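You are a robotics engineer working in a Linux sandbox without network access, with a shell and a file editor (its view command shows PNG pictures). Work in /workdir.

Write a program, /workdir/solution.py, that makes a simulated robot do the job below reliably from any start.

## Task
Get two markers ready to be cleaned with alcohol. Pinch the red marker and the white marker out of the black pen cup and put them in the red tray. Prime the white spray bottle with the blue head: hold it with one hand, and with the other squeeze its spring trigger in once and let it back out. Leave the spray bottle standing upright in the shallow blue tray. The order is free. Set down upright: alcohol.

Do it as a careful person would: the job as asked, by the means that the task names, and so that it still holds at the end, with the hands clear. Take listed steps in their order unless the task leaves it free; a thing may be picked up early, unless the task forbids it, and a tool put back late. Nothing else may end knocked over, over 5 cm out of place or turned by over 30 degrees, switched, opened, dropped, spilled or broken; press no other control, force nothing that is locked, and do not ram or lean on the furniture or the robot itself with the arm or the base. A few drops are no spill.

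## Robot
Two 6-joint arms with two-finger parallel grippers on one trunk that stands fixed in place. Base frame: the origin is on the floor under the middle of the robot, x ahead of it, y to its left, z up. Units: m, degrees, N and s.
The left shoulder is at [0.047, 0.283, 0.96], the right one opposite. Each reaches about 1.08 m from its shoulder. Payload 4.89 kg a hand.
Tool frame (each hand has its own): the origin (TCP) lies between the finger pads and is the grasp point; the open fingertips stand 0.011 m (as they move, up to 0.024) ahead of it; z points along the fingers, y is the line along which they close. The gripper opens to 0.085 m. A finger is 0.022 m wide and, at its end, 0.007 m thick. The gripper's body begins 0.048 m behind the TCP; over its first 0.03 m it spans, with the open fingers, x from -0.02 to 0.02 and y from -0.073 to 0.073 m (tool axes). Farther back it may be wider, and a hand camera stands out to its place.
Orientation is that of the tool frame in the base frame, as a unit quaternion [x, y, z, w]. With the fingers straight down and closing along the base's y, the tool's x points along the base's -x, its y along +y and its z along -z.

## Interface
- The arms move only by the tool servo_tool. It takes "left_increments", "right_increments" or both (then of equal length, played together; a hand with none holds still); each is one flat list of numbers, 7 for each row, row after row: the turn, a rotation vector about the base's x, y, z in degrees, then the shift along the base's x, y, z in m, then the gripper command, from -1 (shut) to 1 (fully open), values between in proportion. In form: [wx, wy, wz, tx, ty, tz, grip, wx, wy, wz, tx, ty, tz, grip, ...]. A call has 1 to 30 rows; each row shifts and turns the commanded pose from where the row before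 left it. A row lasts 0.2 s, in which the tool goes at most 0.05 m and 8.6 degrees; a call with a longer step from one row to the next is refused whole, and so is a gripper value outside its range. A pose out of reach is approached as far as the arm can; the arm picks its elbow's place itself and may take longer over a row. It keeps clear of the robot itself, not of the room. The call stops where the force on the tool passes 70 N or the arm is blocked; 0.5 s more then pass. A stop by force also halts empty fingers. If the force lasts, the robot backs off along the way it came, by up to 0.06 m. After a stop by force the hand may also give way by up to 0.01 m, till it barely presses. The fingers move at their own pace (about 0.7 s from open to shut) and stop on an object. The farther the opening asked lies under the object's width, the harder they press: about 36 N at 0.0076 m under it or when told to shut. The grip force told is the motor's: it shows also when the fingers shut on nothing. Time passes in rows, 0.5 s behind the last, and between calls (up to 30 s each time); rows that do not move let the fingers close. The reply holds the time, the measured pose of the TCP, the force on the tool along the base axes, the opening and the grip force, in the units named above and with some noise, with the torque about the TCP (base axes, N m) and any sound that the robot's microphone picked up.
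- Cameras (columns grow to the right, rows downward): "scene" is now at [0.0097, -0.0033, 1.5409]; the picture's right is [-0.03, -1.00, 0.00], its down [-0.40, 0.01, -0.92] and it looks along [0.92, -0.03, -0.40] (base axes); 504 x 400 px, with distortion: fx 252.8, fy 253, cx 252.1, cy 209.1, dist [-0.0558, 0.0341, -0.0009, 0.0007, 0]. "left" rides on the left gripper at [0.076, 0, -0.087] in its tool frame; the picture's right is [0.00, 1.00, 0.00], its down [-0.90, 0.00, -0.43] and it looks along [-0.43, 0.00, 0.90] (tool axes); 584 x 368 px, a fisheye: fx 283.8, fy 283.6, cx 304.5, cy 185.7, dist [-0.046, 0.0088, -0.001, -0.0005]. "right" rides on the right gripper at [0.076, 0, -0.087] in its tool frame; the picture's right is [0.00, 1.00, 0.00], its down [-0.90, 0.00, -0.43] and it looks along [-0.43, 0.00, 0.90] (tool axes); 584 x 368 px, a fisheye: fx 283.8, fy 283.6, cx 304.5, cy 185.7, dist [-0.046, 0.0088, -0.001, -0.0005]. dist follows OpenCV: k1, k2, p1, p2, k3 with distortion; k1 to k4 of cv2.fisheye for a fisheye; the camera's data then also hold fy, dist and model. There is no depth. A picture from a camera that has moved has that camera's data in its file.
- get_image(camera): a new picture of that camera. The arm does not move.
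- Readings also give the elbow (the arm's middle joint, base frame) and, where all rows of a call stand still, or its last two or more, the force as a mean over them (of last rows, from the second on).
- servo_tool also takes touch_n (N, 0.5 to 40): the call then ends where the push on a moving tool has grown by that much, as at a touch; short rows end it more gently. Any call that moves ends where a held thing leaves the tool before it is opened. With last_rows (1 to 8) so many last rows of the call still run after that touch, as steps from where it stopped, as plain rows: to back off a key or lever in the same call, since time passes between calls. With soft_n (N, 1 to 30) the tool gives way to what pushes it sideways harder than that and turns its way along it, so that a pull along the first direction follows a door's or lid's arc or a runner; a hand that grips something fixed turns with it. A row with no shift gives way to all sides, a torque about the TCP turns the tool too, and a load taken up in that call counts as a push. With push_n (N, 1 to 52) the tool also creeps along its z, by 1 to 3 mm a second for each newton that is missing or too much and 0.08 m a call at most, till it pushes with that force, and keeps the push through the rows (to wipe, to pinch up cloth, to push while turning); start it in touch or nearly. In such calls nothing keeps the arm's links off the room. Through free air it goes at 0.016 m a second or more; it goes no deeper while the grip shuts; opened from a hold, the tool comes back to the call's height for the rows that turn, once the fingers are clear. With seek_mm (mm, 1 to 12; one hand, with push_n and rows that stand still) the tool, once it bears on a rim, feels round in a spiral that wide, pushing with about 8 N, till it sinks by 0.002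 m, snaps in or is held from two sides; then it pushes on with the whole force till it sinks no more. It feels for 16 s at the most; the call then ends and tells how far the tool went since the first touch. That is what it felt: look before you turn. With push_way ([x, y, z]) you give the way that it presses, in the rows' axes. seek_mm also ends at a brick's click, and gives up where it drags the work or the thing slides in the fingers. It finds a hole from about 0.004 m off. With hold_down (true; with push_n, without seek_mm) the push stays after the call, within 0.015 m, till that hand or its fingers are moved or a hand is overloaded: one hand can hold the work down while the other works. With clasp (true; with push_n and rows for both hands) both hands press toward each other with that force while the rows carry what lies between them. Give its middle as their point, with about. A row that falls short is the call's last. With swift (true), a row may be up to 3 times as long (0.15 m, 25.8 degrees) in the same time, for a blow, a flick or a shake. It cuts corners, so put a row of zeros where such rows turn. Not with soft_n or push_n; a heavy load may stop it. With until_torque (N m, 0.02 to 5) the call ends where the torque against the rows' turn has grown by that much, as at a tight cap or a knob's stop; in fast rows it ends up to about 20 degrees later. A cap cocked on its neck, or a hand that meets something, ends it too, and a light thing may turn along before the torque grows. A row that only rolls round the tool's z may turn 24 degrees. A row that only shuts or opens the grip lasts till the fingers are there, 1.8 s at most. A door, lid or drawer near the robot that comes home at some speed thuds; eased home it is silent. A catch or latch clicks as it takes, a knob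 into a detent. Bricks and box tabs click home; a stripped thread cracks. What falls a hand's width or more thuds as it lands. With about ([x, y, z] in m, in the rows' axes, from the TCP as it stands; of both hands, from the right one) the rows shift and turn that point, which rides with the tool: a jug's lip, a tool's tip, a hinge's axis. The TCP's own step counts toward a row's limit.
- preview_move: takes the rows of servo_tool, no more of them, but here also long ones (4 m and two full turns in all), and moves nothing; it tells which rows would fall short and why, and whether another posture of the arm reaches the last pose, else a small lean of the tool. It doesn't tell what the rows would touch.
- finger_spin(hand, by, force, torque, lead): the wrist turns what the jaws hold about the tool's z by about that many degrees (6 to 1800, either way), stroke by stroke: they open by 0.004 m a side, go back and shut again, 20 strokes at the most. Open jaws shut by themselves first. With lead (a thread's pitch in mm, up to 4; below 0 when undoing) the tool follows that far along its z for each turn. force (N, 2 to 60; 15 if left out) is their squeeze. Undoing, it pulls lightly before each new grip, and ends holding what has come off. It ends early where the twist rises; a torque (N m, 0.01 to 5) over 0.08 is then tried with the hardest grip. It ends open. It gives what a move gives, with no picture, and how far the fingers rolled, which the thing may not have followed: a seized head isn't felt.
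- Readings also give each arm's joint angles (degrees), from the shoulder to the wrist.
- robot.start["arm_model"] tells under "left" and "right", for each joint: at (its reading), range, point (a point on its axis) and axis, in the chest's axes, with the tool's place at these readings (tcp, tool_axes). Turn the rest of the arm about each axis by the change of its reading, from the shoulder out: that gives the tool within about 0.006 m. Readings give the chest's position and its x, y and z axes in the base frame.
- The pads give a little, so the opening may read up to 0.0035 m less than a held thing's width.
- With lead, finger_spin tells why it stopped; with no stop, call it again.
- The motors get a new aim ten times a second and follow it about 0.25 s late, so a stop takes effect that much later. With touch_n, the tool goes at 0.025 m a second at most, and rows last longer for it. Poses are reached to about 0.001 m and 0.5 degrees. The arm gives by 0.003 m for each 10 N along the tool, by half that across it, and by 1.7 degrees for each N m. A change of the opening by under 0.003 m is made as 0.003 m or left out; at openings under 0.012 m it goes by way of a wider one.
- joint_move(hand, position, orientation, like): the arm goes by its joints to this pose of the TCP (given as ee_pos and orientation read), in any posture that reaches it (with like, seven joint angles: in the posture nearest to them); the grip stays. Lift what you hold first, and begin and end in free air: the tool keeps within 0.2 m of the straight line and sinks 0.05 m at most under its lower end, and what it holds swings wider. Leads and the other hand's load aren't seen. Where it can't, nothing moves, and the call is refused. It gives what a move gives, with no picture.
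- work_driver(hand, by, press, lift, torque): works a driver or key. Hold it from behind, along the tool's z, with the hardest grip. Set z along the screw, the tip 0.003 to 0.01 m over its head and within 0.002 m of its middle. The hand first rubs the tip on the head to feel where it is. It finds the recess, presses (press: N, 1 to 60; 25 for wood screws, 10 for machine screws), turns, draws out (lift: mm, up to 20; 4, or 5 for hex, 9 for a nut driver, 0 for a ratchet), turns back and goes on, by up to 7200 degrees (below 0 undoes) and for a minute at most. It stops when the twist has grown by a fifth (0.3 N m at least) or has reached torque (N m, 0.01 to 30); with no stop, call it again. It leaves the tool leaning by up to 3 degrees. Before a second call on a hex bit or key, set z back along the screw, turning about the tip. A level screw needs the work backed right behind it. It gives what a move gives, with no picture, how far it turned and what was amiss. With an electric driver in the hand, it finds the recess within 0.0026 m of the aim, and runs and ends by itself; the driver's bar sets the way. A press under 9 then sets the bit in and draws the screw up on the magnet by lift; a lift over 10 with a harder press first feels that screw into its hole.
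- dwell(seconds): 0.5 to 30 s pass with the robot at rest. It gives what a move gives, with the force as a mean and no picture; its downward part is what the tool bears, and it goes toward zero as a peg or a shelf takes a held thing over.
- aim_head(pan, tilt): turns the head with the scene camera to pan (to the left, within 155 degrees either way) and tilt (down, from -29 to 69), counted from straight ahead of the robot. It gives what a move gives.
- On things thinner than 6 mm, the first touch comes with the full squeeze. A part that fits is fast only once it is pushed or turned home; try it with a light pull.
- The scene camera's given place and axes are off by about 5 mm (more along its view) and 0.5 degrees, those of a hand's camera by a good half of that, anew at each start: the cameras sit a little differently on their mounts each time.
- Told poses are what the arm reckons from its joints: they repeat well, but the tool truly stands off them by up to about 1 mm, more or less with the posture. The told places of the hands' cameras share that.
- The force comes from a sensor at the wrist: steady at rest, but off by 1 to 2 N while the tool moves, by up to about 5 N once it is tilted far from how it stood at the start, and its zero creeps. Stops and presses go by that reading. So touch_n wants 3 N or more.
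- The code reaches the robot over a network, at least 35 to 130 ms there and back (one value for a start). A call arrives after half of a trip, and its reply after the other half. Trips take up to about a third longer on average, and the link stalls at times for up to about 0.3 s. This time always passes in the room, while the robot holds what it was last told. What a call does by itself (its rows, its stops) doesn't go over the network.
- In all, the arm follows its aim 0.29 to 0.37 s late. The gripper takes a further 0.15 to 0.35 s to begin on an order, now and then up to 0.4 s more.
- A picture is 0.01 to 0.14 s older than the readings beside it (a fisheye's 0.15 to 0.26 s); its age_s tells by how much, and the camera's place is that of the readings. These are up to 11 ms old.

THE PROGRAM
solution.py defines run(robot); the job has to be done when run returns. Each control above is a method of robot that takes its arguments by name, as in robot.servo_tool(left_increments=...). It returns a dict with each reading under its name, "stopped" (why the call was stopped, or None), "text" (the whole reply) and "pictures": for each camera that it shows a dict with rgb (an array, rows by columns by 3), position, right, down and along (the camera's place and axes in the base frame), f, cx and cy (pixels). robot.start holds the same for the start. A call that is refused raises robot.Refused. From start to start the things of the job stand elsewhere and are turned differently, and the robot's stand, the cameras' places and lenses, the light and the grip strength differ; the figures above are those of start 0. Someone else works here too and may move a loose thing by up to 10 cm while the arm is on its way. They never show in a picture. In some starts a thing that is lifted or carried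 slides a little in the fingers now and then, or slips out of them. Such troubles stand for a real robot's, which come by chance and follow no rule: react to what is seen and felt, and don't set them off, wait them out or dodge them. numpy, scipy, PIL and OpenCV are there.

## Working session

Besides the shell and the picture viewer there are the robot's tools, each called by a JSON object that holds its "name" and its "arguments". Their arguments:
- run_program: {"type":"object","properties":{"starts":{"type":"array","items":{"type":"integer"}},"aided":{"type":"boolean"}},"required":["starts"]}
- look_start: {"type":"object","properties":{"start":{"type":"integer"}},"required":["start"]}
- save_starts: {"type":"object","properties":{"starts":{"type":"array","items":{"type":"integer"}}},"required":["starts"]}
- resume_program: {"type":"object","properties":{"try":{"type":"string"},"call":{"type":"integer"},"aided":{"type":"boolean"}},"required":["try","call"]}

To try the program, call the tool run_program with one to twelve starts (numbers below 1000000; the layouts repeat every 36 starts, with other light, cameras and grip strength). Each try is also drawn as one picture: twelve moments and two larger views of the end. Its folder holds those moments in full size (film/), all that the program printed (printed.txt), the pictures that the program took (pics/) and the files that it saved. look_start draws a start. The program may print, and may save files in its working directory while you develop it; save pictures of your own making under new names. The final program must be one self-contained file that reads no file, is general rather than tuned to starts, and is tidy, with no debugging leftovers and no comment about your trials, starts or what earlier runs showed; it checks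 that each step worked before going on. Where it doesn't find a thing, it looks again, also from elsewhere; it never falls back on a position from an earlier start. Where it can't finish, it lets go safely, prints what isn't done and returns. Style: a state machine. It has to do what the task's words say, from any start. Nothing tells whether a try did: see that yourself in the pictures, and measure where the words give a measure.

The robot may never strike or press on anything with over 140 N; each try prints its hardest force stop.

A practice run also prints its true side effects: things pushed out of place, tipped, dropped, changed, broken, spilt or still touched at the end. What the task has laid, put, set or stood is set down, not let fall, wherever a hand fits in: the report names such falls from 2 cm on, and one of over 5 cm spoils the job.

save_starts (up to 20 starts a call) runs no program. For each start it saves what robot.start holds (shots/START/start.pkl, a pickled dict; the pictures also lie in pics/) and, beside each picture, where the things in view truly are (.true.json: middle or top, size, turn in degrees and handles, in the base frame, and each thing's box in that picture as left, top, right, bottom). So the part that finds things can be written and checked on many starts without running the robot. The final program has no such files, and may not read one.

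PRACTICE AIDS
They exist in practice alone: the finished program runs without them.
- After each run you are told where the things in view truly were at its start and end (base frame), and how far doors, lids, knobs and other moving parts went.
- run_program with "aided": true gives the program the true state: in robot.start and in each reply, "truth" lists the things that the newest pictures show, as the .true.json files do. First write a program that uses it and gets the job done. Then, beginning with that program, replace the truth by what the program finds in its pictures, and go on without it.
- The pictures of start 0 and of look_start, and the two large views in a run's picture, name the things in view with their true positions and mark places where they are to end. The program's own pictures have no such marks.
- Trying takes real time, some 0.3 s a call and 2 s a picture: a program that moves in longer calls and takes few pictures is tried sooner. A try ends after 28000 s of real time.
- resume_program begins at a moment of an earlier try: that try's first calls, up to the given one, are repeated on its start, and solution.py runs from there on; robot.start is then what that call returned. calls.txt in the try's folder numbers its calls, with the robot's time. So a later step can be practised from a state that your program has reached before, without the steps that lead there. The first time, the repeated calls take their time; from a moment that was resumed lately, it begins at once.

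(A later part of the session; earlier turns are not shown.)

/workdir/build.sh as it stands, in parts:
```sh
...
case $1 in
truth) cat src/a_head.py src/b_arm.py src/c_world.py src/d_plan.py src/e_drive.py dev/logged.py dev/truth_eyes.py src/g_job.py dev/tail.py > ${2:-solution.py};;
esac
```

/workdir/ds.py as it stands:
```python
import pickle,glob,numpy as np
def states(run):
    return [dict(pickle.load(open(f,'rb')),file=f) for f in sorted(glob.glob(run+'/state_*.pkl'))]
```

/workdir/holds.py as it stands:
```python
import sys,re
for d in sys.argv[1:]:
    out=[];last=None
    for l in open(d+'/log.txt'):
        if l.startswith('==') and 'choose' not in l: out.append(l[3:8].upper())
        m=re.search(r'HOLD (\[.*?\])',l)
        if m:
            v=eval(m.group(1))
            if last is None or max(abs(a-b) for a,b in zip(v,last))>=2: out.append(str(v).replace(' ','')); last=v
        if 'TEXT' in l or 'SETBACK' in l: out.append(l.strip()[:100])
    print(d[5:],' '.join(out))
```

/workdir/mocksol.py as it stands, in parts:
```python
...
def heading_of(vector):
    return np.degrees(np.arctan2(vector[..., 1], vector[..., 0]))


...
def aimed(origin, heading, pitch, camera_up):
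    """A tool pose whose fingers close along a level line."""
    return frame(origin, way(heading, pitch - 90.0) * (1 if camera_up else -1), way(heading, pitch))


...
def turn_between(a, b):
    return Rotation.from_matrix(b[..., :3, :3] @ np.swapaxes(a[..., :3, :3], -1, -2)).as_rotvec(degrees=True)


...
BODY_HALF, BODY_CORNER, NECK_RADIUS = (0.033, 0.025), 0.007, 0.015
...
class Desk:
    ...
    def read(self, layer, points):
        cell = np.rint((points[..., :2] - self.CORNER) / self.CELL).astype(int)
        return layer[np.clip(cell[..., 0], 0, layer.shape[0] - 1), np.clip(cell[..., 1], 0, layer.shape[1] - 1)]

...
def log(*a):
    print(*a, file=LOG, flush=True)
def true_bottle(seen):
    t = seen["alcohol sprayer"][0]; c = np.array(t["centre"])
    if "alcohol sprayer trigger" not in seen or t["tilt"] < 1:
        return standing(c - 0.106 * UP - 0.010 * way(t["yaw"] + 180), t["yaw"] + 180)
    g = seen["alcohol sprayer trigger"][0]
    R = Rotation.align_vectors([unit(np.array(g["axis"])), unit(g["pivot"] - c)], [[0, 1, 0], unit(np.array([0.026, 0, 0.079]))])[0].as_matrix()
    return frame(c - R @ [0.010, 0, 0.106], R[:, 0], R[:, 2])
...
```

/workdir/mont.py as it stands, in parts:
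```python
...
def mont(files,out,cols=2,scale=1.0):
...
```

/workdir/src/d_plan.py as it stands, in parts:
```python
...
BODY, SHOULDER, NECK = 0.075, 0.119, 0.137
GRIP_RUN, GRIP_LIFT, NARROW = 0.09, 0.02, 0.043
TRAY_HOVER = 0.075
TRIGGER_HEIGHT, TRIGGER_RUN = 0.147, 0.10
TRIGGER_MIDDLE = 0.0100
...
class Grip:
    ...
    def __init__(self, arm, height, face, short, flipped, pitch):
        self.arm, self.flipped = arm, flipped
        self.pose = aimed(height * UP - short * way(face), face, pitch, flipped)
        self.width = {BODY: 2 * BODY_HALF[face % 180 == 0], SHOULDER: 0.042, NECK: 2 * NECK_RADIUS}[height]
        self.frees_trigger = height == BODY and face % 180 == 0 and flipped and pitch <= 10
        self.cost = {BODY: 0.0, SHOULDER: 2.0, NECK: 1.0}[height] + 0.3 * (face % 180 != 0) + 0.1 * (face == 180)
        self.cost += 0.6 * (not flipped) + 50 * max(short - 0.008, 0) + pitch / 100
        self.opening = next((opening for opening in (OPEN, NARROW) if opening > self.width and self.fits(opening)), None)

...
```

{"name": "run_program", "arguments": {"starts": [40,41,48,45,54,46,49,38,47,55,56,57], "aided": true}}

```text
start 40: the program ran to its end; ended at 327 s after 145 calls; force stops 0; side effects: none; picture: runs/010_start40/film.png
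truly, at the start (base frame, m): alcohol sprayer middle [0.97, 0.206, 1.156], turned -82.0 degrees; marker pen middle [0.874, 0.18, 1.129], turned 0.0 degrees; red tray middle [0.796, 0.39, 1.067], turned -170.0 degrees; marker pen middle [0.853, 0.192, 1.129], turned 0.0 degrees
truly, at the end (base frame, m): alcohol sprayer middle [0.981, -0.258, 1.16], turned -23.0 degrees; alcohol sprayer trigger middle [0.954, -0.246, 1.221], turned to -0.0 degrees (shut 0.0, open 20.0); drip tray top [0.995, -0.253, 1.054], turned 68.0 degrees; marker pen middle [0.791, 0.411, 1.061], turned 101.0 degrees; red tray middle [0.796, 0.39, 1.067], turned -170.0 degrees; marker pen middle [0.798, 0.374, 1.061], turned -81.0 degrees
truly, parts that move: alcohol sprayer trigger turns from 0 (shut) to 20 (open) degrees: -0 at the start, -0 to 20 on the way, -0 at the end
Both markers lie in the red tray, and the primed spray bottle stands in the blue tray.

start 41: the program crashed; ended at 13 s after 7 calls; force stops 0; side effects: none; picture: runs/010_start41/film.png
truly, at the start (base frame, m): alcohol sprayer middle [0.989, 0.047, 1.156], turned 1.0 degrees; alcohol sprayer trigger middle [0.959, 0.046, 1.217], turned to -0.0 degrees (shut 0.0, open 20.0); marker pen middle [0.774, 0.18, 1.129], turned 0.0 degrees; red tray middle [0.736, 0.387, 1.067], turned 154.0 degrees; marker pen middle [0.753, 0.192, 1.129], turned 0.0 degrees
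truly, at the end (base frame, m): alcohol sprayer middle [0.989, 0.047, 1.156], turned 1.0 degrees; alcohol sprayer trigger middle [0.959, 0.046, 1.217], turned to -0.0 degrees (shut 0.0, open 20.0); marker pen middle [0.774, 0.18, 1.129], turned 0.0 degrees; red tray middle [0.736, 0.387, 1.067], turned 154.0 degrees; marker pen middle [0.753, 0.192, 1.129], turned 0.0 degrees
truly, parts that move: alcohol sprayer trigger turns from 0 (shut) to 20 (open) degrees: -0 at the start, -0 to -0 on the way, -0 at the end
Traceback (most recent call last):
  File "solution.py", line 1308, in run
    job.run()
    ~~~~~~~^^
  File "solution.py", line 1047, in run
    state = getattr(self, state.name.lower())()
  File "solution.py", line 1303, in g
    try: return f()
                ~^^
  File "solution.py", line 1091, in survey
    self.eyes.survey(pictures)
    ~~~~~~~~~~~~~~~~^^^^^^^^^^
  File "solution.py", line 993, in survey
    for thing in (w.bottle, w.cup, w.red_tray, w.blue_tray): thing.pose = s.true_pose(thing)
                                                                          ~~~~~~~~~~~^^^^^^^
  File "solution.py", line 977, in true_pose
    if thing is w.blue_tray: return foot(seen["drip tray"][0])
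                                         ~~~~^^^^^^^^^^^^^
KeyError: 'drip tray'

start 48: the program ran to its end; ended at 290 s after 143 calls; force stops 0; side effects: solvent trigger is still touched; picture: runs/010_start48/film.png
truly, at the start (base frame, m): alcohol sprayer middle [0.421, -0.461, 1.156], turned -88.0 degrees; alcohol sprayer trigger middle [0.42, -0.431, 1.217], turned to -0.0 degrees (shut 0.0, open 20.0); drip tray top [0.55, -0.824, 1.054], turned -92.0 degrees; marker pen middle [0.675, -0.42, 1.129], turned -45.0 degrees; red tray middle [0.95, -0.233, 1.067], turned -13.0 degrees; marker pen middle [0.668, -0.396, 1.129], turned -45.0 degrees; pen cup middle [0.665, -0.41, 1.097], turned -45.0 degrees
truly, at the end (base frame, m): alcohol sprayer middle [0.422, -0.471, 1.157], turned -90.0 degrees; marker pen middle [0.941, -0.269, 1.061], turned -101.0 degrees; red tray middle [0.951, -0.232, 1.067], turned -13.0 degrees; marker pen middle [0.955, -0.218, 1.061], turned -105.0 degrees; pen cup middle [0.665, -0.41, 1.097], turned -45.0 degrees; wet resin figure middle [0.553, -0.764, 1.08], turned 88.0 degrees; tape roll middle [0.778, -0.565, 1.062], turned -45.0 degrees; drip tray middle [0.55, -0.824, 1.062], turned -92.0 degrees; wet resin figure middle [0.549, -0.864, 1.08], turned 88.0 degrees; marker pen middle [0.831, -0.583, 1.057], turned -45.0 degrees
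truly, parts that move: alcohol sprayer trigger turns from 0 (shut) to 20 (open) degrees: -0 at the start, -0 to -0 on the way, -0 at the end
TAKE_BOTTLE: the fingers shut at 0.058 m, which is not the spray bottle
TAKE_BOTTLE: the fingers shut at 0.058 m, which is not the spray bottle
TAKE_BOTTLE: the fingers shut at 0.058 m, which is not the spray bottle
TAKE_BOTTLE: the fingers shut at 0.058 m, which is not the spray bottle

start 45: the program ran to its end; ended at 308 s after 139 calls; force stops 0; side effects: none; picture: runs/010_start45/film.png
truly, at the start (base frame, m): alcohol sprayer middle [0.618, 0.014, 1.156], turned -162.0 degrees; drip tray top [0.752, -0.476, 1.054], turned -17.0 degrees; marker pen middle [0.774, 0.13, 1.129], turned 0.0 degrees; red tray middle [0.844, 0.491, 1.067], turned 43.0 degrees; marker pen middle [0.753, 0.142, 1.129], turned 0.0 degrees; pen cup middle [0.76, 0.13, 1.097], turned 0.0 degrees
truly, at the end (base frame, m): alcohol sprayer middle [0.738, -0.483, 1.16], turned 73.0 degrees; alcohol sprayer trigger middle [0.729, -0.511, 1.221], turned to -0.0 degrees (shut 0.0, open 20.0); drip tray top [0.752, -0.476, 1.054], turned -17.0 degrees; marker pen middle [0.828, 0.509, 1.061], turned -49.0 degrees; red tray middle [0.844, 0.491, 1.067], turned 43.0 degrees; marker pen middle [0.856, 0.479, 1.061], turned -47.0 degrees
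truly, parts that move: alcohol sprayer trigger turns from 0 (shut) to 20 (open) degrees: -0 at the start, -0 to 20 on the way, -0 at the end
Both markers lie in the red tray, and the primed spray bottle stands in the blue tray.

start 54: the program ran to its end; ended at 237 s after 117 calls; force stops 0; side effects: none; picture: runs/010_start54/film.png
truly, at the start (base frame, m): alcohol sprayer middle [0.724, -0.047, 1.156], turned -177.0 degrees; drip tray top [0.646, -0.238, 1.054], turned -24.0 degrees; marker pen middle [0.774, 0.13, 1.129], turned 0.0 degrees; red tray middle [0.709, 0.357, 1.067], turned 109.0 degrees; marker pen middle [0.753, 0.142, 1.129], turned 0.0 degrees
truly, at the end (base frame, m): alcohol sprayer middle [0.656, -0.211, 1.16], turned -128.0 degrees; alcohol sprayer trigger middle [0.674, -0.187, 1.221], turned to -0.0 degrees (shut 0.0, open 20.0); marker pen middle [0.69, 0.349, 1.061], turned -159.0 degrees; red tray middle [0.709, 0.357, 1.067], turned 109.0 degrees; marker pen middle [0.73, 0.365, 1.061], turned -162.0 degrees
truly, parts that move: alcohol sprayer trigger turns from 0 (shut) to 20 (open) degrees: -0 at the start, -0 to 20 on the way, -0 at the end
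Both markers lie in the red tray, and the primed spray bottle stands in the blue tray.

start 46: the program ran to its end; ended at 250 s after 120 calls; force stops 0; side effects: none; picture: runs/010_start46/film.png
truly, at the start (base frame, m): alcohol sprayer middle [1.003, -0.151, 1.156], turned 175.0 degrees; alcohol sprayer trigger middle [1.033, -0.153, 1.217], turned to -0.0 degrees (shut 0.0, open 20.0); drip tray top [0.822, -0.161, 1.054], turned -95.0 degrees; marker pen middle [0.824, 0.13, 1.129], turned 0.0 degrees; red tray middle [0.603, 0.321, 1.067], turned -60.0 degrees; marker pen middle [0.803, 0.142, 1.129], turned 0.0 degrees; pen cup middle [0.81, 0.13, 1.097], turned 0.0 degrees
truly, at the end (base frame, m): alcohol sprayer middle [0.832, -0.151, 1.16], turned 175.0 degrees; alcohol sprayer trigger middle [0.862, -0.154, 1.221], turned to -0.0 degrees (shut 0.0, open 20.0); drip tray top [0.822, -0.161, 1.054], turned -95.0 degrees; marker pen middle [0.624, 0.333, 1.061], turned -152.0 degrees; red tray middle [0.603, 0.321, 1.067], turned -61.0 degrees; marker pen middle [0.588, 0.313, 1.061], turned -152.0 degrees
truly, parts that move: alcohol sprayer trigger turns from 0 (shut) to 20 (open) degrees: -0 at the start, -0 to 20 on the way, -0 at the end
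Both markers lie in the red tray, and the primed spray bottle stands in the blue tray.

start 49: the program ran to its end; ended at 314 s after 145 calls; force stops 0; side effects: none; picture: runs/010_start49/film.png
truly, at the start (base frame, m): alcohol sprayer middle [0.944, 0.038, 1.156], turned -5.0 degrees; alcohol sprayer trigger middle [0.914, 0.041, 1.217], turned to -0.0 degrees (shut 0.0, open 20.0); drip tray top [0.672, -0.152, 1.054], turned -108.0 degrees; marker pen middle [0.874, 0.13, 1.129], turned 0.0 degrees; red tray middle [0.956, 0.338, 1.067], turned -153.0 degrees; marker pen middle [0.853, 0.142, 1.129], turned 0.0 degrees; wet resin figure middle [0.659, -0.19, 1.08], turned 72.0 degrees; wet resin figure middle [0.691, -0.095, 1.08], turned 72.0 degrees; drip tray middle [0.672, -0.152, 1.062], turned -108.0 degrees
truly, at the end (base frame, m): alcohol sprayer middle [0.667, -0.139, 1.16], turned -18.0 degrees; alcohol sprayer trigger middle [0.638, -0.13, 1.221], turned to -0.0 degrees (shut 0.0, open 20.0); drip tray top [0.672, -0.152, 1.054], turned -108.0 degrees; marker pen middle [0.95, 0.354, 1.061], turned 118.0 degrees; red tray middle [0.956, 0.338, 1.067], turned -153.0 degrees; marker pen middle [0.966, 0.318, 1.061], turned -64.0 degrees
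truly, parts that move: alcohol sprayer trigger turns from 0 (shut) to 20 (open) degrees: -0 at the start, -0 to 20 on the way, -0 at the end
Both markers lie in the red tray, and the primed spray bottle stands in the blue tray.

start 38: the program ran to its end; ended at 292 s after 139 calls; force stops 0; side effects: none; picture: runs/010_start38/film.png
truly, at the start (base frame, m): alcohol sprayer middle [0.904, 0.023, 1.156], turned 115.0 degrees; alcohol sprayer trigger middle [0.917, -0.004, 1.217], turned to -0.0 degrees (shut 0.0, open 20.0); drip tray top [0.717, -0.282, 1.054], turned 128.0 degrees; marker pen middle [0.824, 0.18, 1.129], turned 0.0 degrees; red tray middle [0.634, 0.419, 1.067], turned -145.0 degrees; marker pen middle [0.803, 0.192, 1.129], turned 0.0 degrees; wet resin figure middle [0.693, -0.25, 1.08], turned -52.0 degrees
truly, at the end (base frame, m): alcohol sprayer middle [0.716, -0.296, 1.16], turned 38.0 degrees; alcohol sprayer trigger middle [0.693, -0.315, 1.221], turned to -0.0 degrees (shut 0.0, open 20.0); drip tray top [0.717, -0.282, 1.054], turned 128.0 degrees; red tray middle [0.634, 0.419, 1.067], turned -145.0 degrees; marker pen middle [0.643, 0.404, 1.061], turned 124.0 degrees
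truly, parts that move: alcohol sprayer trigger turns from 0 (shut) to 20 (open) degrees: -0 at the start, -0 to 20 on the way, -0 at the end
Both markers lie in the red tray, and the primed spray bottle stands in the blue tray.

start 47: the program ran to its end; ended at 350 s after 161 calls; force stops 0; side effects: none; picture: runs/010_start47/film.png
truly, at the start (base frame, m): alcohol sprayer middle [0.909, 0.225, 1.156], turned -102.0 degrees; alcohol sprayer trigger middle [0.915, 0.254, 1.217], turned to -0.0 degrees (shut 0.0, open 20.0); drip tray top [0.725, -0.295, 1.054], turned -160.0 degrees; marker pen middle [0.824, 0.18, 1.129], turned 0.0 degrees; red tray middle [0.709, 0.376, 1.067], turned -128.0 degrees; marker pen middle [0.803, 0.192, 1.129], turned 0.0 degrees; wet resin figure middle [0.687, -0.309, 1.08], turned 20.0 degrees; pen cup middle [0.81, 0.18, 1.097], turned 0.0 degrees
truly, at the end (base frame, m): alcohol sprayer middle [0.731, -0.281, 1.16], turned -70.0 degrees; alcohol sprayer trigger middle [0.721, -0.253, 1.221], turned to -0.0 degrees (shut 0.0, open 20.0); drip tray top [0.725, -0.295, 1.054], turned -160.0 degrees; marker pen middle [0.726, 0.362, 1.061], turned -41.0 degrees; red tray middle [0.709, 0.376, 1.067], turned -128.0 degrees; marker pen middle [0.696, 0.386, 1.061], turned 141.0 degrees
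truly, parts that move: alcohol sprayer trigger turns from 0 (shut) to 20 (open) degrees: -0 at the start, -0 to 20 on the way, -0 at the end
Both markers lie in the red tray, and the primed spray bottle stands in the blue tray.

start 55: the program ran to its end; ended at 287 s after 138 calls; force stops 0; side effects: none; picture: runs/010_start55/film.png
truly, at the start (base frame, m): alcohol sprayer middle [1.007, -0.018, 1.156], turned -131.0 degrees; alcohol sprayer trigger middle [1.027, 0.005, 1.217], turned to -0.0 degrees (shut 0.0, open 20.0); drip tray top [0.772, -0.464, 1.054], turned -105.0 degrees; marker pen middle [0.874, 0.13, 1.129], turned 0.0 degrees; red tray middle [0.834, 0.388, 1.067], turned 44.0 degrees; marker pen middle [0.853, 0.142, 1.129], turned 0.0 degrees
truly, at the end (base frame, m): alcohol sprayer middle [1.008, -0.015, 1.156], turned -132.0 degrees; alcohol sprayer trigger middle [1.028, 0.007, 1.217], turned to -0.0 degrees (shut 0.0, open 20.0); marker pen middle [0.816, 0.403, 1.061], turned -73.0 degrees; red tray middle [0.834, 0.388, 1.067], turned 44.0 degrees; marker pen middle [0.848, 0.371, 1.061], turned -47.0 degrees; tape roll middle [1.05, 0.1, 1.062], turned 0.0 degrees; marker pen middle [1.1, 0.125, 1.057], turned 0.0 degrees; pen cup middle [0.86, 0.13, 1.097], turned 0.0 degrees; wet resin figure middle [0.788, -0.406, 1.08], turned 75.0 degrees
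truly, parts that move: alcohol sprayer trigger turns from 0 (shut) to 20 (open) degrees: -0 at the start, -0 to -0 on the way, -0 at the end
TAKE_BOTTLE: the fingers shut at 0.056 m, which is not the spray bottle
TAKE_BOTTLE: the fingers shut at 0.056 m, which is not the spray bottle
TAKE_BOTTLE: the fingers shut at 0.056 m, which is not the spray bottle
TAKE_BOTTLE: the fingers shut at 0.055 m, which is not the spray bottle

start 56: the program ran to its end; ended at 276 s after 135 calls; force stops 0; side effects: none; picture: runs/010_start56/film.png
truly, at the start (base frame, m): alcohol sprayer middle [1.035, -0.126, 1.156], turned -151.0 degrees; alcohol sprayer trigger middle [1.061, -0.111, 1.217], turned to -0.0 degrees (shut 0.0, open 20.0); drip tray top [0.731, -0.311, 1.054], turned -124.0 degrees; marker pen middle [0.774, 0.08, 1.129], turned 0.0 degrees; red tray middle [0.6, 0.414, 1.067], turned -18.0 degrees; marker pen middle [0.753, 0.092, 1.129], turned 0.0 degrees; pen cup middle [0.76, 0.08, 1.097], turned 0.0 degrees
truly, at the end (base frame, m): alcohol sprayer middle [1.039, -0.128, 1.156], turned -149.0 degrees; alcohol sprayer trigger middle [1.064, -0.112, 1.217], turned to -0.0 degrees (shut 0.0, open 20.0); drip tray top [0.731, -0.311, 1.054], turned -124.0 degrees; marker pen middle [0.607, 0.436, 1.061], turned -110.0 degrees; red tray middle [0.6, 0.414, 1.067], turned -18.0 degrees; marker pen middle [0.596, 0.398, 1.061], turned -109.0 degrees; tape roll middle [0.95, 0.05, 1.062], turned 0.0 degrees; marker pen middle [1.0, 0.075, 1.057], turned 0.0 degrees; wet resin figure middle [0.764, -0.261, 1.08], turned 56.0 degrees; pen cup middle [0.76, 0.08, 1.097], turned 0.0 degrees; drip tray middle [0.731, -0.311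, 1.062], turned -124.0 degrees; wet resin figure middle [0.709, -0.344, 1.08], turned 56.0 degrees; socket block middle [1.278, -0.463, 1.105], turned 15.0 degrees; computer plug middle [1.392, -0.365, 1.092], turned 90.0 degrees; computer lead middle [1.428, 0.006, 1.055]
truly, parts that move: alcohol sprayer trigger turns from 0 (shut) to 20 (open) degrees: -0 at the start, -0 to -0 on the way, -0 at the end
TAKE_BOTTLE: the fingers shut at 0.057 m, which is not the spray bottle
TAKE_BOTTLE: the fingers shut at 0.057 m, which is not the spray bottle
TAKE_BOTTLE: the fingers shut at 0.057 m, which is not the spray bottle
TAKE_BOTTLE: the fingers shut at 0.058 m, which is not the spray bottle

start 57: the program ran to its end; ended at 296 s after 139 calls; force stops 0; side effects: none; picture: runs/010_start57/film.png
truly, at the start (base frame, m): alcohol sprayer middle [0.831, -0.131, 1.156], turned -80.0 degrees; alcohol sprayer trigger middle [0.826, -0.101, 1.217], turned to -0.0 degrees (shut 0.0, open 20.0); marker pen middle [0.874, 0.13, 1.129], turned 0.0 degrees; red tray middle [0.727, 0.476, 1.067], turned 173.0 degrees; marker pen middle [0.853, 0.142, 1.129], turned 0.0 degrees
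truly, at the end (base frame, m): alcohol sprayer middle [0.855, -0.425, 1.16], turned -140.0 degrees; alcohol sprayer trigger middle [0.878, -0.406, 1.221], turned to -0.0 degrees (shut 0.0, open 20.0); drip tray top [0.842, -0.423, 1.054], turned 130.0 degrees; red tray middle [0.727, 0.476, 1.067], turned 173.0 degrees
truly, parts that move: alcohol sprayer trigger turns from 0 (shut) to 20 (open) degrees: -0 at the start, -0 to 20 on the way, -0 at the end
Both markers lie in the red tray, and the primed spray bottle stands in the blue tray.
```

```bash
cd /workdir && python3 holds.py runs/010_start* | cut -c1-330; python3 - <<'EOF'
import ds, mont, numpy as np, mocksol as S
ims=[]
for n in (48,55,56):
    st=ds.states(f'runs/010_start{n}')
    # first picture at grip pose
    for i,s in enumerate(st):
        b=S.true_bottle(s['seen']) if 'alcohol sprayer' in s['seen'] else None
        if s['camera']!='scene' and b is not None:
            P=np.linalg.inv(b)@s['arms'][s['camera']]['pose']
            if np.hypot(*P[:2,3])<0.03:
                print(n,s['n'],P[:3,3].round(3),S.heading_of(P[:3,2]).round(),np.degrees(np.arcsin(-P[2,2])).round(),P[2,0].round(2)); ims.append(s['pic']['rgb']); break
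ims+= [s['pic']['rgb'] for s in ds.states('runs/010_start41')]
mont.mont(ims,'v/a.png',3,0.9)
EOF
```

```text
010_start38 SURVE PINCH [0,0,0] LAY_M [1,0,2] PINCH [0,0,0] LAY_M TAKE_ REGRI TAKE_ PRIME TEXT ['heard: click'] ['stopped', 'text', 't', 'chest position', 'chest axes', 'head pan, tilt', 'he STAND [1,1,2] [0,0,0] CHECK
010_start40 SURVE PINCH [0,0,0] LAY_M PINCH LAY_M [2,0,2] TAKE_ [1,-2,-1] REGRI [-1,0,0] TAKE_ PRIME [1,1,2] TEXT ['heard: click'] ['stopped', 'text', 't', 'chest position', 'chest axes', 'head pan, tilt', 'he STAND [0,0,0] CHECK
010_start41 SURVE
010_start45 SURVE PINCH [0,0,0] LAY_M PINCH LAY_M TAKE_ PRIME TEXT ['heard: click'] ['stopped', 'text', 't', 'chest position', 'chest axes', 'head pan, tilt', 'he STAND REGRI TAKE_ STAND CHECK
010_start46 SURVE PINCH [0,1,0] LAY_M PINCH LAY_M TAKE_ PRIME TEXT ['heard: click'] ['stopped', 'text', 't', 'chest position', 'chest axes', 'head pan, tilt', 'he STAND [-1,0,-2] [0,-1,0] CHECK
010_start47 SURVE PINCH [0,0,0] LAY_M [-1,0,5] [-1,0,3] PINCH [0,0,0] LAY_M [-1,0,2] TAKE_ [-1,1,0] REGRI TAKE_ PRIME TEXT ['heard: click'] ['stopped', 'text', 't', 'chest position', 'chest axes', 'head pan, tilt', 'he [0,0,2] STAND REGRI [0,0,0] [0,0,2] TAKE_ [-19,1,4] STAND [-12,0,7] [0,-1,0] CHECK
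010_start48 SURVE PINCH [1,1,0] LAY_M [1,0,2] [-1,-2,1] PINCH [0,0,0] LAY_M [1,-1,2] [1,-1,4] [3,-1,5] TAKE_ SETBACK the fingers shut at 0.058 m, which is not the spray bottle RECOV TAKE_ SETBACK the fingers shut at 0.058 m, which is not the spray bottle RECOV TAKE_ SETBACK the fingers shut at 0.058 m, which is not the spray bot
010_start49 SURVE PINCH [0,0,0] LAY_M PINCH LAY_M [0,0,3] TAKE_ [0,0,0] REGRI TAKE_ PRIME [-32,0,7] [0,0,0] TEXT ['heard: click'] ['stopped', 'text', 't', 'chest position', 'chest axes', 'head pan, tilt', 'he STAND CHECK
010_start54 SURVE PINCH [0,0,0] LAY_M PINCH LAY_M TAKE_ PRIME TEXT ['heard: click'] ['stopped', 'text', 't', 'chest position', 'chest axes', 'head pan, tilt', 'he STAND CHECK
010_start55 SURVE PINCH [0,0,0] LAY_M [-2,0,0] PINCH [0,0,0] LAY_M [-2,0,0] TAKE_ SETBACK the fingers shut at 0.056 m, which is not the spray bottle RECOV TAKE_ SETBACK the fingers shut at 0.056 m, which is not the spray bottle RECOV TAKE_ SETBACK the fingers shut at 0.056 m, which is not the spray bottle RECOV TAKE_ SETBACK the
010_start56 SURVE PINCH [-1,-1,0] LAY_M [1,0,0] PINCH LAY_M TAKE_ SETBACK the fingers shut at 0.057 m, which is not the spray bottle RECOV TAKE_ SETBACK the fingers shut at 0.057 m, which is not the spray bottle RECOV TAKE_ SETBACK the fingers shut at 0.057 m, which is not the spray bottle RECOV TAKE_ SETBACK the fingers shut at
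010_start57 SURVE PINCH [1,0,0] LAY_M PINCH LAY_M TAKE_ [-2,0,2] REGRI [1,0,0] TAKE_ PRIME TEXT ['heard: click'] ['stopped', 'text', 't', 'chest position', 'chest axes', 'head pan, tilt', 'he STAND [-1,0,-1] CHECK
48 87 [0.011 0.    0.073] 180.0 36.0 -0.81
55 78 [-0.008  0.001  0.075] 0.0 28.0 -0.88
56 78 [-0.009 -0.001  0.075] -0.0 38.0 -0.79
```

View /workdir/v/a.png

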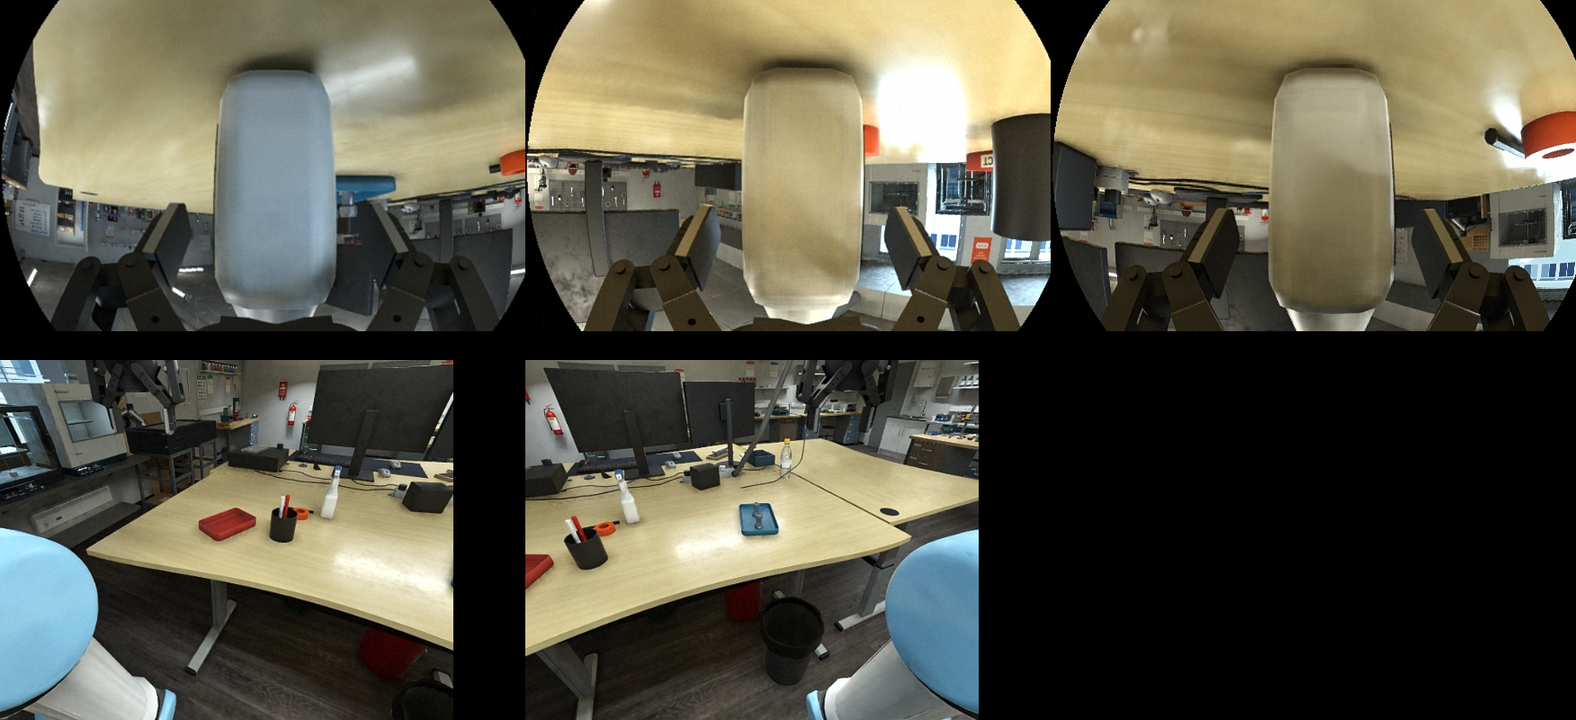

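```bash
cd /workdir && cat > gw.py <<'EOF'
import ds, glob, sys, numpy as np, mocksol as S
out=set()
for r in sorted(sum((glob.glob(a) for a in sys.argv[1:]),[])):
    was=False
    for s in ds.states(r):
        h=[a for a in s['arms'].values() if a['held']=='spray bottle']
        if h and not was:
            P=np.linalg.inv(h[0]['hold']); b=S.true_bottle(s['seen']); Q=np.linalg.inv(b)@h[0]['pose']
            out.add((round(P[2,3],3),round(float(np.degrees(np.arcsin(-P[2,2])))),bool(P[2,0]>0),round(float(np.hypot(*P[:2,3])),3),round(float(S.heading_of(P[:3,2]))),h[0]['width'],r[5:],s['n'],np.round(S.turn_between(P,Q),0).tolist().__repr__(),np.round(1000*(Q-P)[:3,3]).tolist().__repr__()))
        was=bool(h)
for o in sorted(out): print(*o)
EOF
python3 gw.py 'runs/008*' 'runs/009*' 'runs/010*'
```

```text
0.075 0 True 0.008 -90 0.066 010_start57 84 [-0.0, -0.0, 0.0] [0.0, 2.0, 2.0]
0.075 0 True 0.008 90 0.0659 010_start38 82 [0.0, 0.0, -0.0] [1.0, 0.0, -0.0]
0.075 0 True 0.008 180 0.0499 010_start40 111 [0.0, -0.0, -0.0] [0.0, 0.0, -0.0]
0.075 0 True 0.008 180 0.0502 010_start49 111 [-0.0, 0.0, -0.0] [-0.0, -1.0, 1.0]
0.075 10 True 0.008 -90 0.066 010_start47 146 [-1.0, 0.0, -1.0] [1.0, 0.0, 19.0]
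0.075 10 True 0.008 0 0.0499 010_start45 82 [0.0, -0.0, -0.0] [0.0, -1.0, -0.0]
0.075 10 True 0.008 0 0.05 010_start54 83 [-0.0, 0.0, -0.0] [-1.0, 0.0, 0.0]
0.075 10 True 0.008 0 0.0501 010_start57 104 [-0.0, -0.0, -0.0] [-1.0, -1.0, 0.0]
0.075 10 True 0.008 180 0.05 010_start38 103 [-0.0, 0.0, 0.0] [1.0, 0.0, -0.0]
0.075 10 True 0.008 180 0.05 010_start47 105 [0.0, 0.0, -0.0] [1.0, 0.0, 0.0]
0.075 10 True 0.018 0 0.05 010_start46 84 [0.0, -0.0, 0.0] [-0.0, -0.0, 1.0]
0.075 38 False 0.008 90 0.0676 010_start45 122 [0.0, -0.0, 1.0] [1.0, -1.0, 1.0]
0.077 0 True 0.008 180 0.05 008_start8 109 [-0.0, -0.0, -1.0] [1.0, 1.0, 0.0]
0.077 10 True 0.008 -90 0.0659 008_start16 124 [-0.0, 0.0, 0.0] [0.0, 0.0, 0.0]
0.077 10 True 0.008 -90 0.0661 008_start6 80 [0.0, 0.0, 1.0] [0.0, 1.0, 1.0]
0.077 10 True 0.008 0 0.05 008_start3 81 [-0.0, 0.0, 0.0] [-0.0, 0.0, -0.0]
0.077 10 True 0.008 0 0.0501 008_start9 82 [0.0, -0.0, 0.0] [0.0, -0.0, 0.0]
0.077 10 True 0.008 90 0.0659 008_start7 89 [0.0, 0.0, -0.0] [1.0, -1.0, 0.0]
0.077 10 True 0.008 90 0.066 008_start8 85 [-0.0, 0.0, -1.0] [1.0, 0.0, -1.0]
0.077 10 True 0.008 180 0.0499 008_start15 83 [-0.0, -0.0, 0.0] [1.0, 0.0, 0.0]
0.077 10 True 0.008 180 0.0499 008_start7 114 [-0.0, 0.0, 0.0] [1.0, 1.0, -1.0]
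0.077 10 True 0.008 180 0.05 008_start14 81 [-0.0, -0.0, -0.0] [1.0, -1.0, 1.0]
0.077 10 True 0.008 180 0.05 008_start6 101 [-0.0, -0.0, -0.0] [1.0, 0.0, 0.0]
0.077 10 True 0.008 180 0.0504 008_start5 104 [0.0, 0.0, 1.0] [1.0, -2.0, 1.0]
0.077 10 True 0.008 180 0.0506 008_start16 85 [0.0, 0.0, 0.0] [0.0, 1.0, -0.0]
0.077 10 True 0.008 180 0.0507 008_start0 85 [0.0, -0.0, 0.0] [-0.0, 0.0, 1.0]
0.077 28 False 0.008 -90 0.0659 008_start15 125 [0.0, -0.0, 0.0] [1.0, 1.0, 0.0]
0.077 28 False 0.008 90 0.0661 008_start9 124 [-0.0, 0.0, -0.0] [0.0, 1.0, 1.0]
0.077 28 False 0.014 180 0.0499 008_start5 82 [-1.0, 1.0, 0.0] [3.0, 0.0, 1.0]
0.077 38 False 0.008 -90 0.0672 008_start3 122 [0.0, 0.0, -1.0] [1.0, 1.0, -0.0]
0.077 38 False 0.008 90 0.0665 008_start5 144 [0.0, -0.0, -0.0] [1.0, -2.0, 1.0]
0.077 38 False 0.008 90 0.0668 008_start6 143 [-0.0, 0.0, 1.0] [1.0, -1.0, 1.0]
0.137 0 True 0.012 180 0.0296 010_start49 87 [0.0, -0.0, -0.0] [-0.0, -1.0, -0.0]
0.137 12 True 0.006 -90 0.0296 010_start47 83 [0.0, 0.0, 0.0] [1.0, 0.0, 1.0]
0.137 14 False 0.006 -165 0.0296 010_start40 85 [0.0, -0.0, -9.0] [-1.0, -2.0, 1.0]
```

```bash
cd /workdir && grep -n -B8 -A6 "HOLD \[-32" runs/010_start49/log.txt | cut -c1-260 | head -40; echo; grep -n -B6 -A12 "HOLD \[-19" runs/010_start47/log.txt | cut -c1-260 | head -60
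```

```text
173-== choose
174-   cpu 0.0
175-== prime_bottle
176-  [114] servo_tool t=243.9 [('l', 5)] L[0.5473, 0.4122, 1.5303] 0.0851/0.0 R[0.8932, -0.0368, 1.145] 0.0502/19.9 
177-        HOLD [0, 0, 0] F[-2.8, -0.5, -5.3]
178-  [115] servo_tool t=247.2 [('r', 11)] L[0.5473, 0.4122, 1.5303] 0.0851/0.0 R[0.943, -0.1453, 1.2162] 0.0502/19.8 
179-        alcohol s [0.941, -0.145, 1.246] y-16.0 t0  | HOLD [0, -1, 0] F[-3.4, -0.1, -4.3]
180-  [116] servo_tool t=253.5 [('r', 25)] L[0.5466, 0.4122, 1.5305] 0.0851/0.0 R[0.9059, -0.0475, 1.1579] 0.0502/19.5 
181:        alcohol s [0.909, -0.043, 1.156] y59.0 t0  | HOLD [-32, 0, 7] F[-1.3, -3.1, 13.4]
182-  [117] servo_tool t=258.6 [('l', 22)] L[0.815, 0.0013, 1.2286] 0.0851/0.2 R[0.9058, -0.0473, 1.1579] 0.0502/19.1 
183:        alcohol s [0.908, -0.043, 1.156] y59.0 t0  | HOLD [-32, -1, 7] F[-0.1, -2.9, 12.6]
184-  [118] get_image left
185-  [119] get_image right
186-  [120] aim_head t=259.9 [] L[0.8149, 0.0014, 1.2288] 0.0851/0.1 R[0.9058, -0.0472, 1.1578] 0.0502/19.4 
187:        HOLD [-32, -1, 7] F[-1.6, -3.2, 13.2]
188-  [121] get_image scene
189-  [122] servo_tool t=262.1 [('l', 7)] L[0.8185, 0.0105, 1.1966] 0.0851/0.1 R[0.9058, -0.0472, 1.1578] 0.0502/19.6 
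190-        HOLD [0, 0, 0] F[-0.6, -2.3, 13.2]
191-  [123] servo_tool t=265.6 [('l', 14)] L[0.9042, -0.0408, 1.1969] 0.0851/0.1 R[0.9057, -0.0471, 1.1578] 0.0502/19.5 
192-        HOLD [0, 0, 0] F[-1.3, -2.9, 12.5]
193-  [124] get_image left

235-  [140] servo_tool t=313.2 [('r', 22)] L[0.5469, 0.4113, 1.5305] 0.0853/0.0 R[0.5921, 0.0117, 1.1411] 0.0853/0.1 
236-  [141] get_image right
237-  [142] servo_tool t=316.6 [('r', 13)] L[0.5469, 0.4114, 1.5305] 0.0853/0.1 R[0.6544, 0.0747, 1.1245] 0.0853/0.1 
238-  [143] get_image right
239-  [144] servo_tool t=319.5 [('r', 7)] L[0.5469, 0.4113, 1.5305] 0.0853/0.1 R[0.6542, 0.0745, 1.1247] 0.066/40.6 
240-  [145] servo_tool t=321.4 [('r', 6)] L[0.5469, 0.4113, 1.5305] 0.0853/0.2 R[0.6543, 0.0747, 1.1442] 0.066/40.5 
241:        alcohol s [0.654, 0.087, 1.156] y-44.0 t1  | HOLD [-19, 1, 4] F[-1.4, -1.6, -2.5]
242-  [146] get_image right
243-  [147] aim_head t=322.7 [] L[0.5469, 0.4113, 1.5305] 0.0853/0.0 R[0.6543, 0.0748, 1.1442] 0.066/41.1 
244:        HOLD [-19, 1, 4] F[-1.1, -1.7, -2.2]
245-  [148] get_image scene
246-   cpu 3.5
247-== choose
248-   cpu 0.0
249-== stand_bottle
250-  [149] servo_tool t=330.1 [('r', 21)] L[0.547, 0.4113, 1.5305] 0.0853/0.0 R[0.7265, -0.2935, 1.2234] 0.0663/40.7 
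251-        alcohol s [0.736, -0.281, 1.222] y-70.0 t0  | HOLD [-12, 0, 7] F[-2.4, -1.5, -4.4]
252-  [150] get_image right
253-  [151] aim_head t=331.6 [] L[0.547, 0.4113, 1.5305] 0.0853/0.0 R[0.7265, -0.2934, 1.2233] 0.0663/41.0 
254-        alcohol s [0.736, -0.28, 1.222] y-70.0 t0  | HOLD [0, -1, 0] F[-2.1, -1.9, -4.5]
255-  [152] get_image scene
256-  [153] servo_tool t=334.4 [('r', 9)] L[0.547, 0.4113, 1.5305] 0.0853/0.0 R[0.7214, -0.2937, 1.1735] 0.0663/40.6 
```

```bash
cd /workdir && python3 - <<'EOF'
p='src/d_plan.py'; s=open(p).read()
s=s.replace('''        self.arm, self.flipped = arm, flipped
        self.pose = aimed(''','''        self.arm, self.flipped = arm, flipped
        if height == BODY:
            room = KNUCKLE_DEPTH * np.cos(np.radians(pitch)) - KNUCKLE_HALF * np.sin(np.radians(pitch))
            short = max(short, BODY_HALF[face % 180 != 0] - room)
        self.pose = aimed(''').replace('TRAY_HOVER = 0.075\n','KNUCKLE_DEPTH, KNUCKLE_HALF = 0.031, 0.0195\nTRAY_HOVER = 0.075\n')
open(p,'w').write(s)
EOF
cat > moved.py <<'EOF'
import sys,re,collections,numpy as np
for d in sys.argv[1:]:
    first={};state=''
    out=[]
    for l in open(d+'/log.txt'):
        if l.startswith('=='): state=l[3:8]
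        for m in re.finditer(r'(pen cup|red tray|drip tray|tape roll|alcohol s) \[([-\d., ]+)\]',l):
            p=np.array(eval(m.group(2)))[:2]; k=m.group(1)
            if k in first and np.linalg.norm(p-first[k])>0.008 and not (k=='alcohol s' and 'HOLD' in l): out.append((k,state,(p-first[k]).round(3).tolist()))
            first[k]=p
    if out: print(d,out)
EOF
python3 moved.py runs/008* runs/009* runs/010*
python3 - <<'EOF'
import ds, mont, glob
ims=[]
for n in (38,40,45,48,49,55,56,57,46):
    st=ds.states(f'/workdir/runs/010_start{n}')
    k=[i for i,s in enumerate(st) if s['arms']['left']['held']=='red marker' and s['camera']=='left']
    j=[i for i,s in enumerate(st) if i>k[-1] and s['camera']=='left'][0]
    ims.append(st[j]['pic']['rgb'] if len(ims)%2 else st[k[-1]]['pic']['rgb'])
mont.mont(ims,'/workdir/v/a.png',3,0.9)
EOF
```

```text
runs/009_start0 [('alcohol s', '', [0.0, -0.1]), ('alcohol s', '', [-0.001, 0.101])]
runs/010_start47 [('alcohol s', 'regri', [-0.004, -0.007])]Traceback (most recent call last):
  File "<stdin>", line 6, in <module>
IndexError: list index out of range
```

View /workdir/v/a.png

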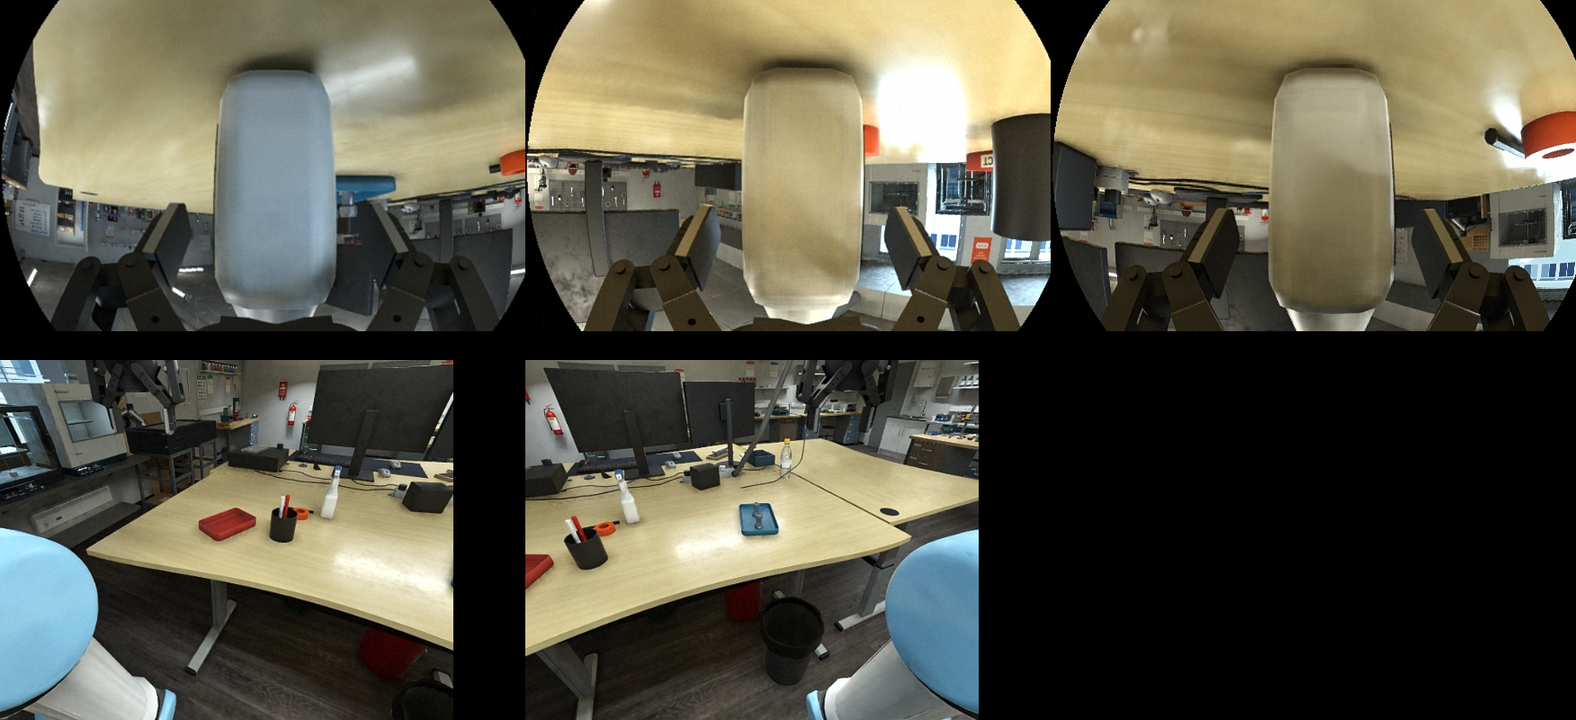

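```bash
cd /workdir && python3 - <<'EOF'
import ds, mont, glob
ims=[]
for n in (38,40,45,48,49,55,56,57,46):
    st=ds.states(f'/workdir/runs/010_start{n}')
    k=[i for i,s in enumerate(st) if s['camera']!='scene' and s['arms'][s['camera']]['held']=='red marker']
    j=[i for i,s in enumerate(st) if i>k[-1] and s['camera']!='scene'][0]
    ims.append(st[j]['pic']['rgb'] if len(ims)%2 else st[k[-1]]['pic']['rgb'])
mont.mont(ims,'/workdir/v/a.png',3,0.9)
EOF
```

```text
(no output)
```

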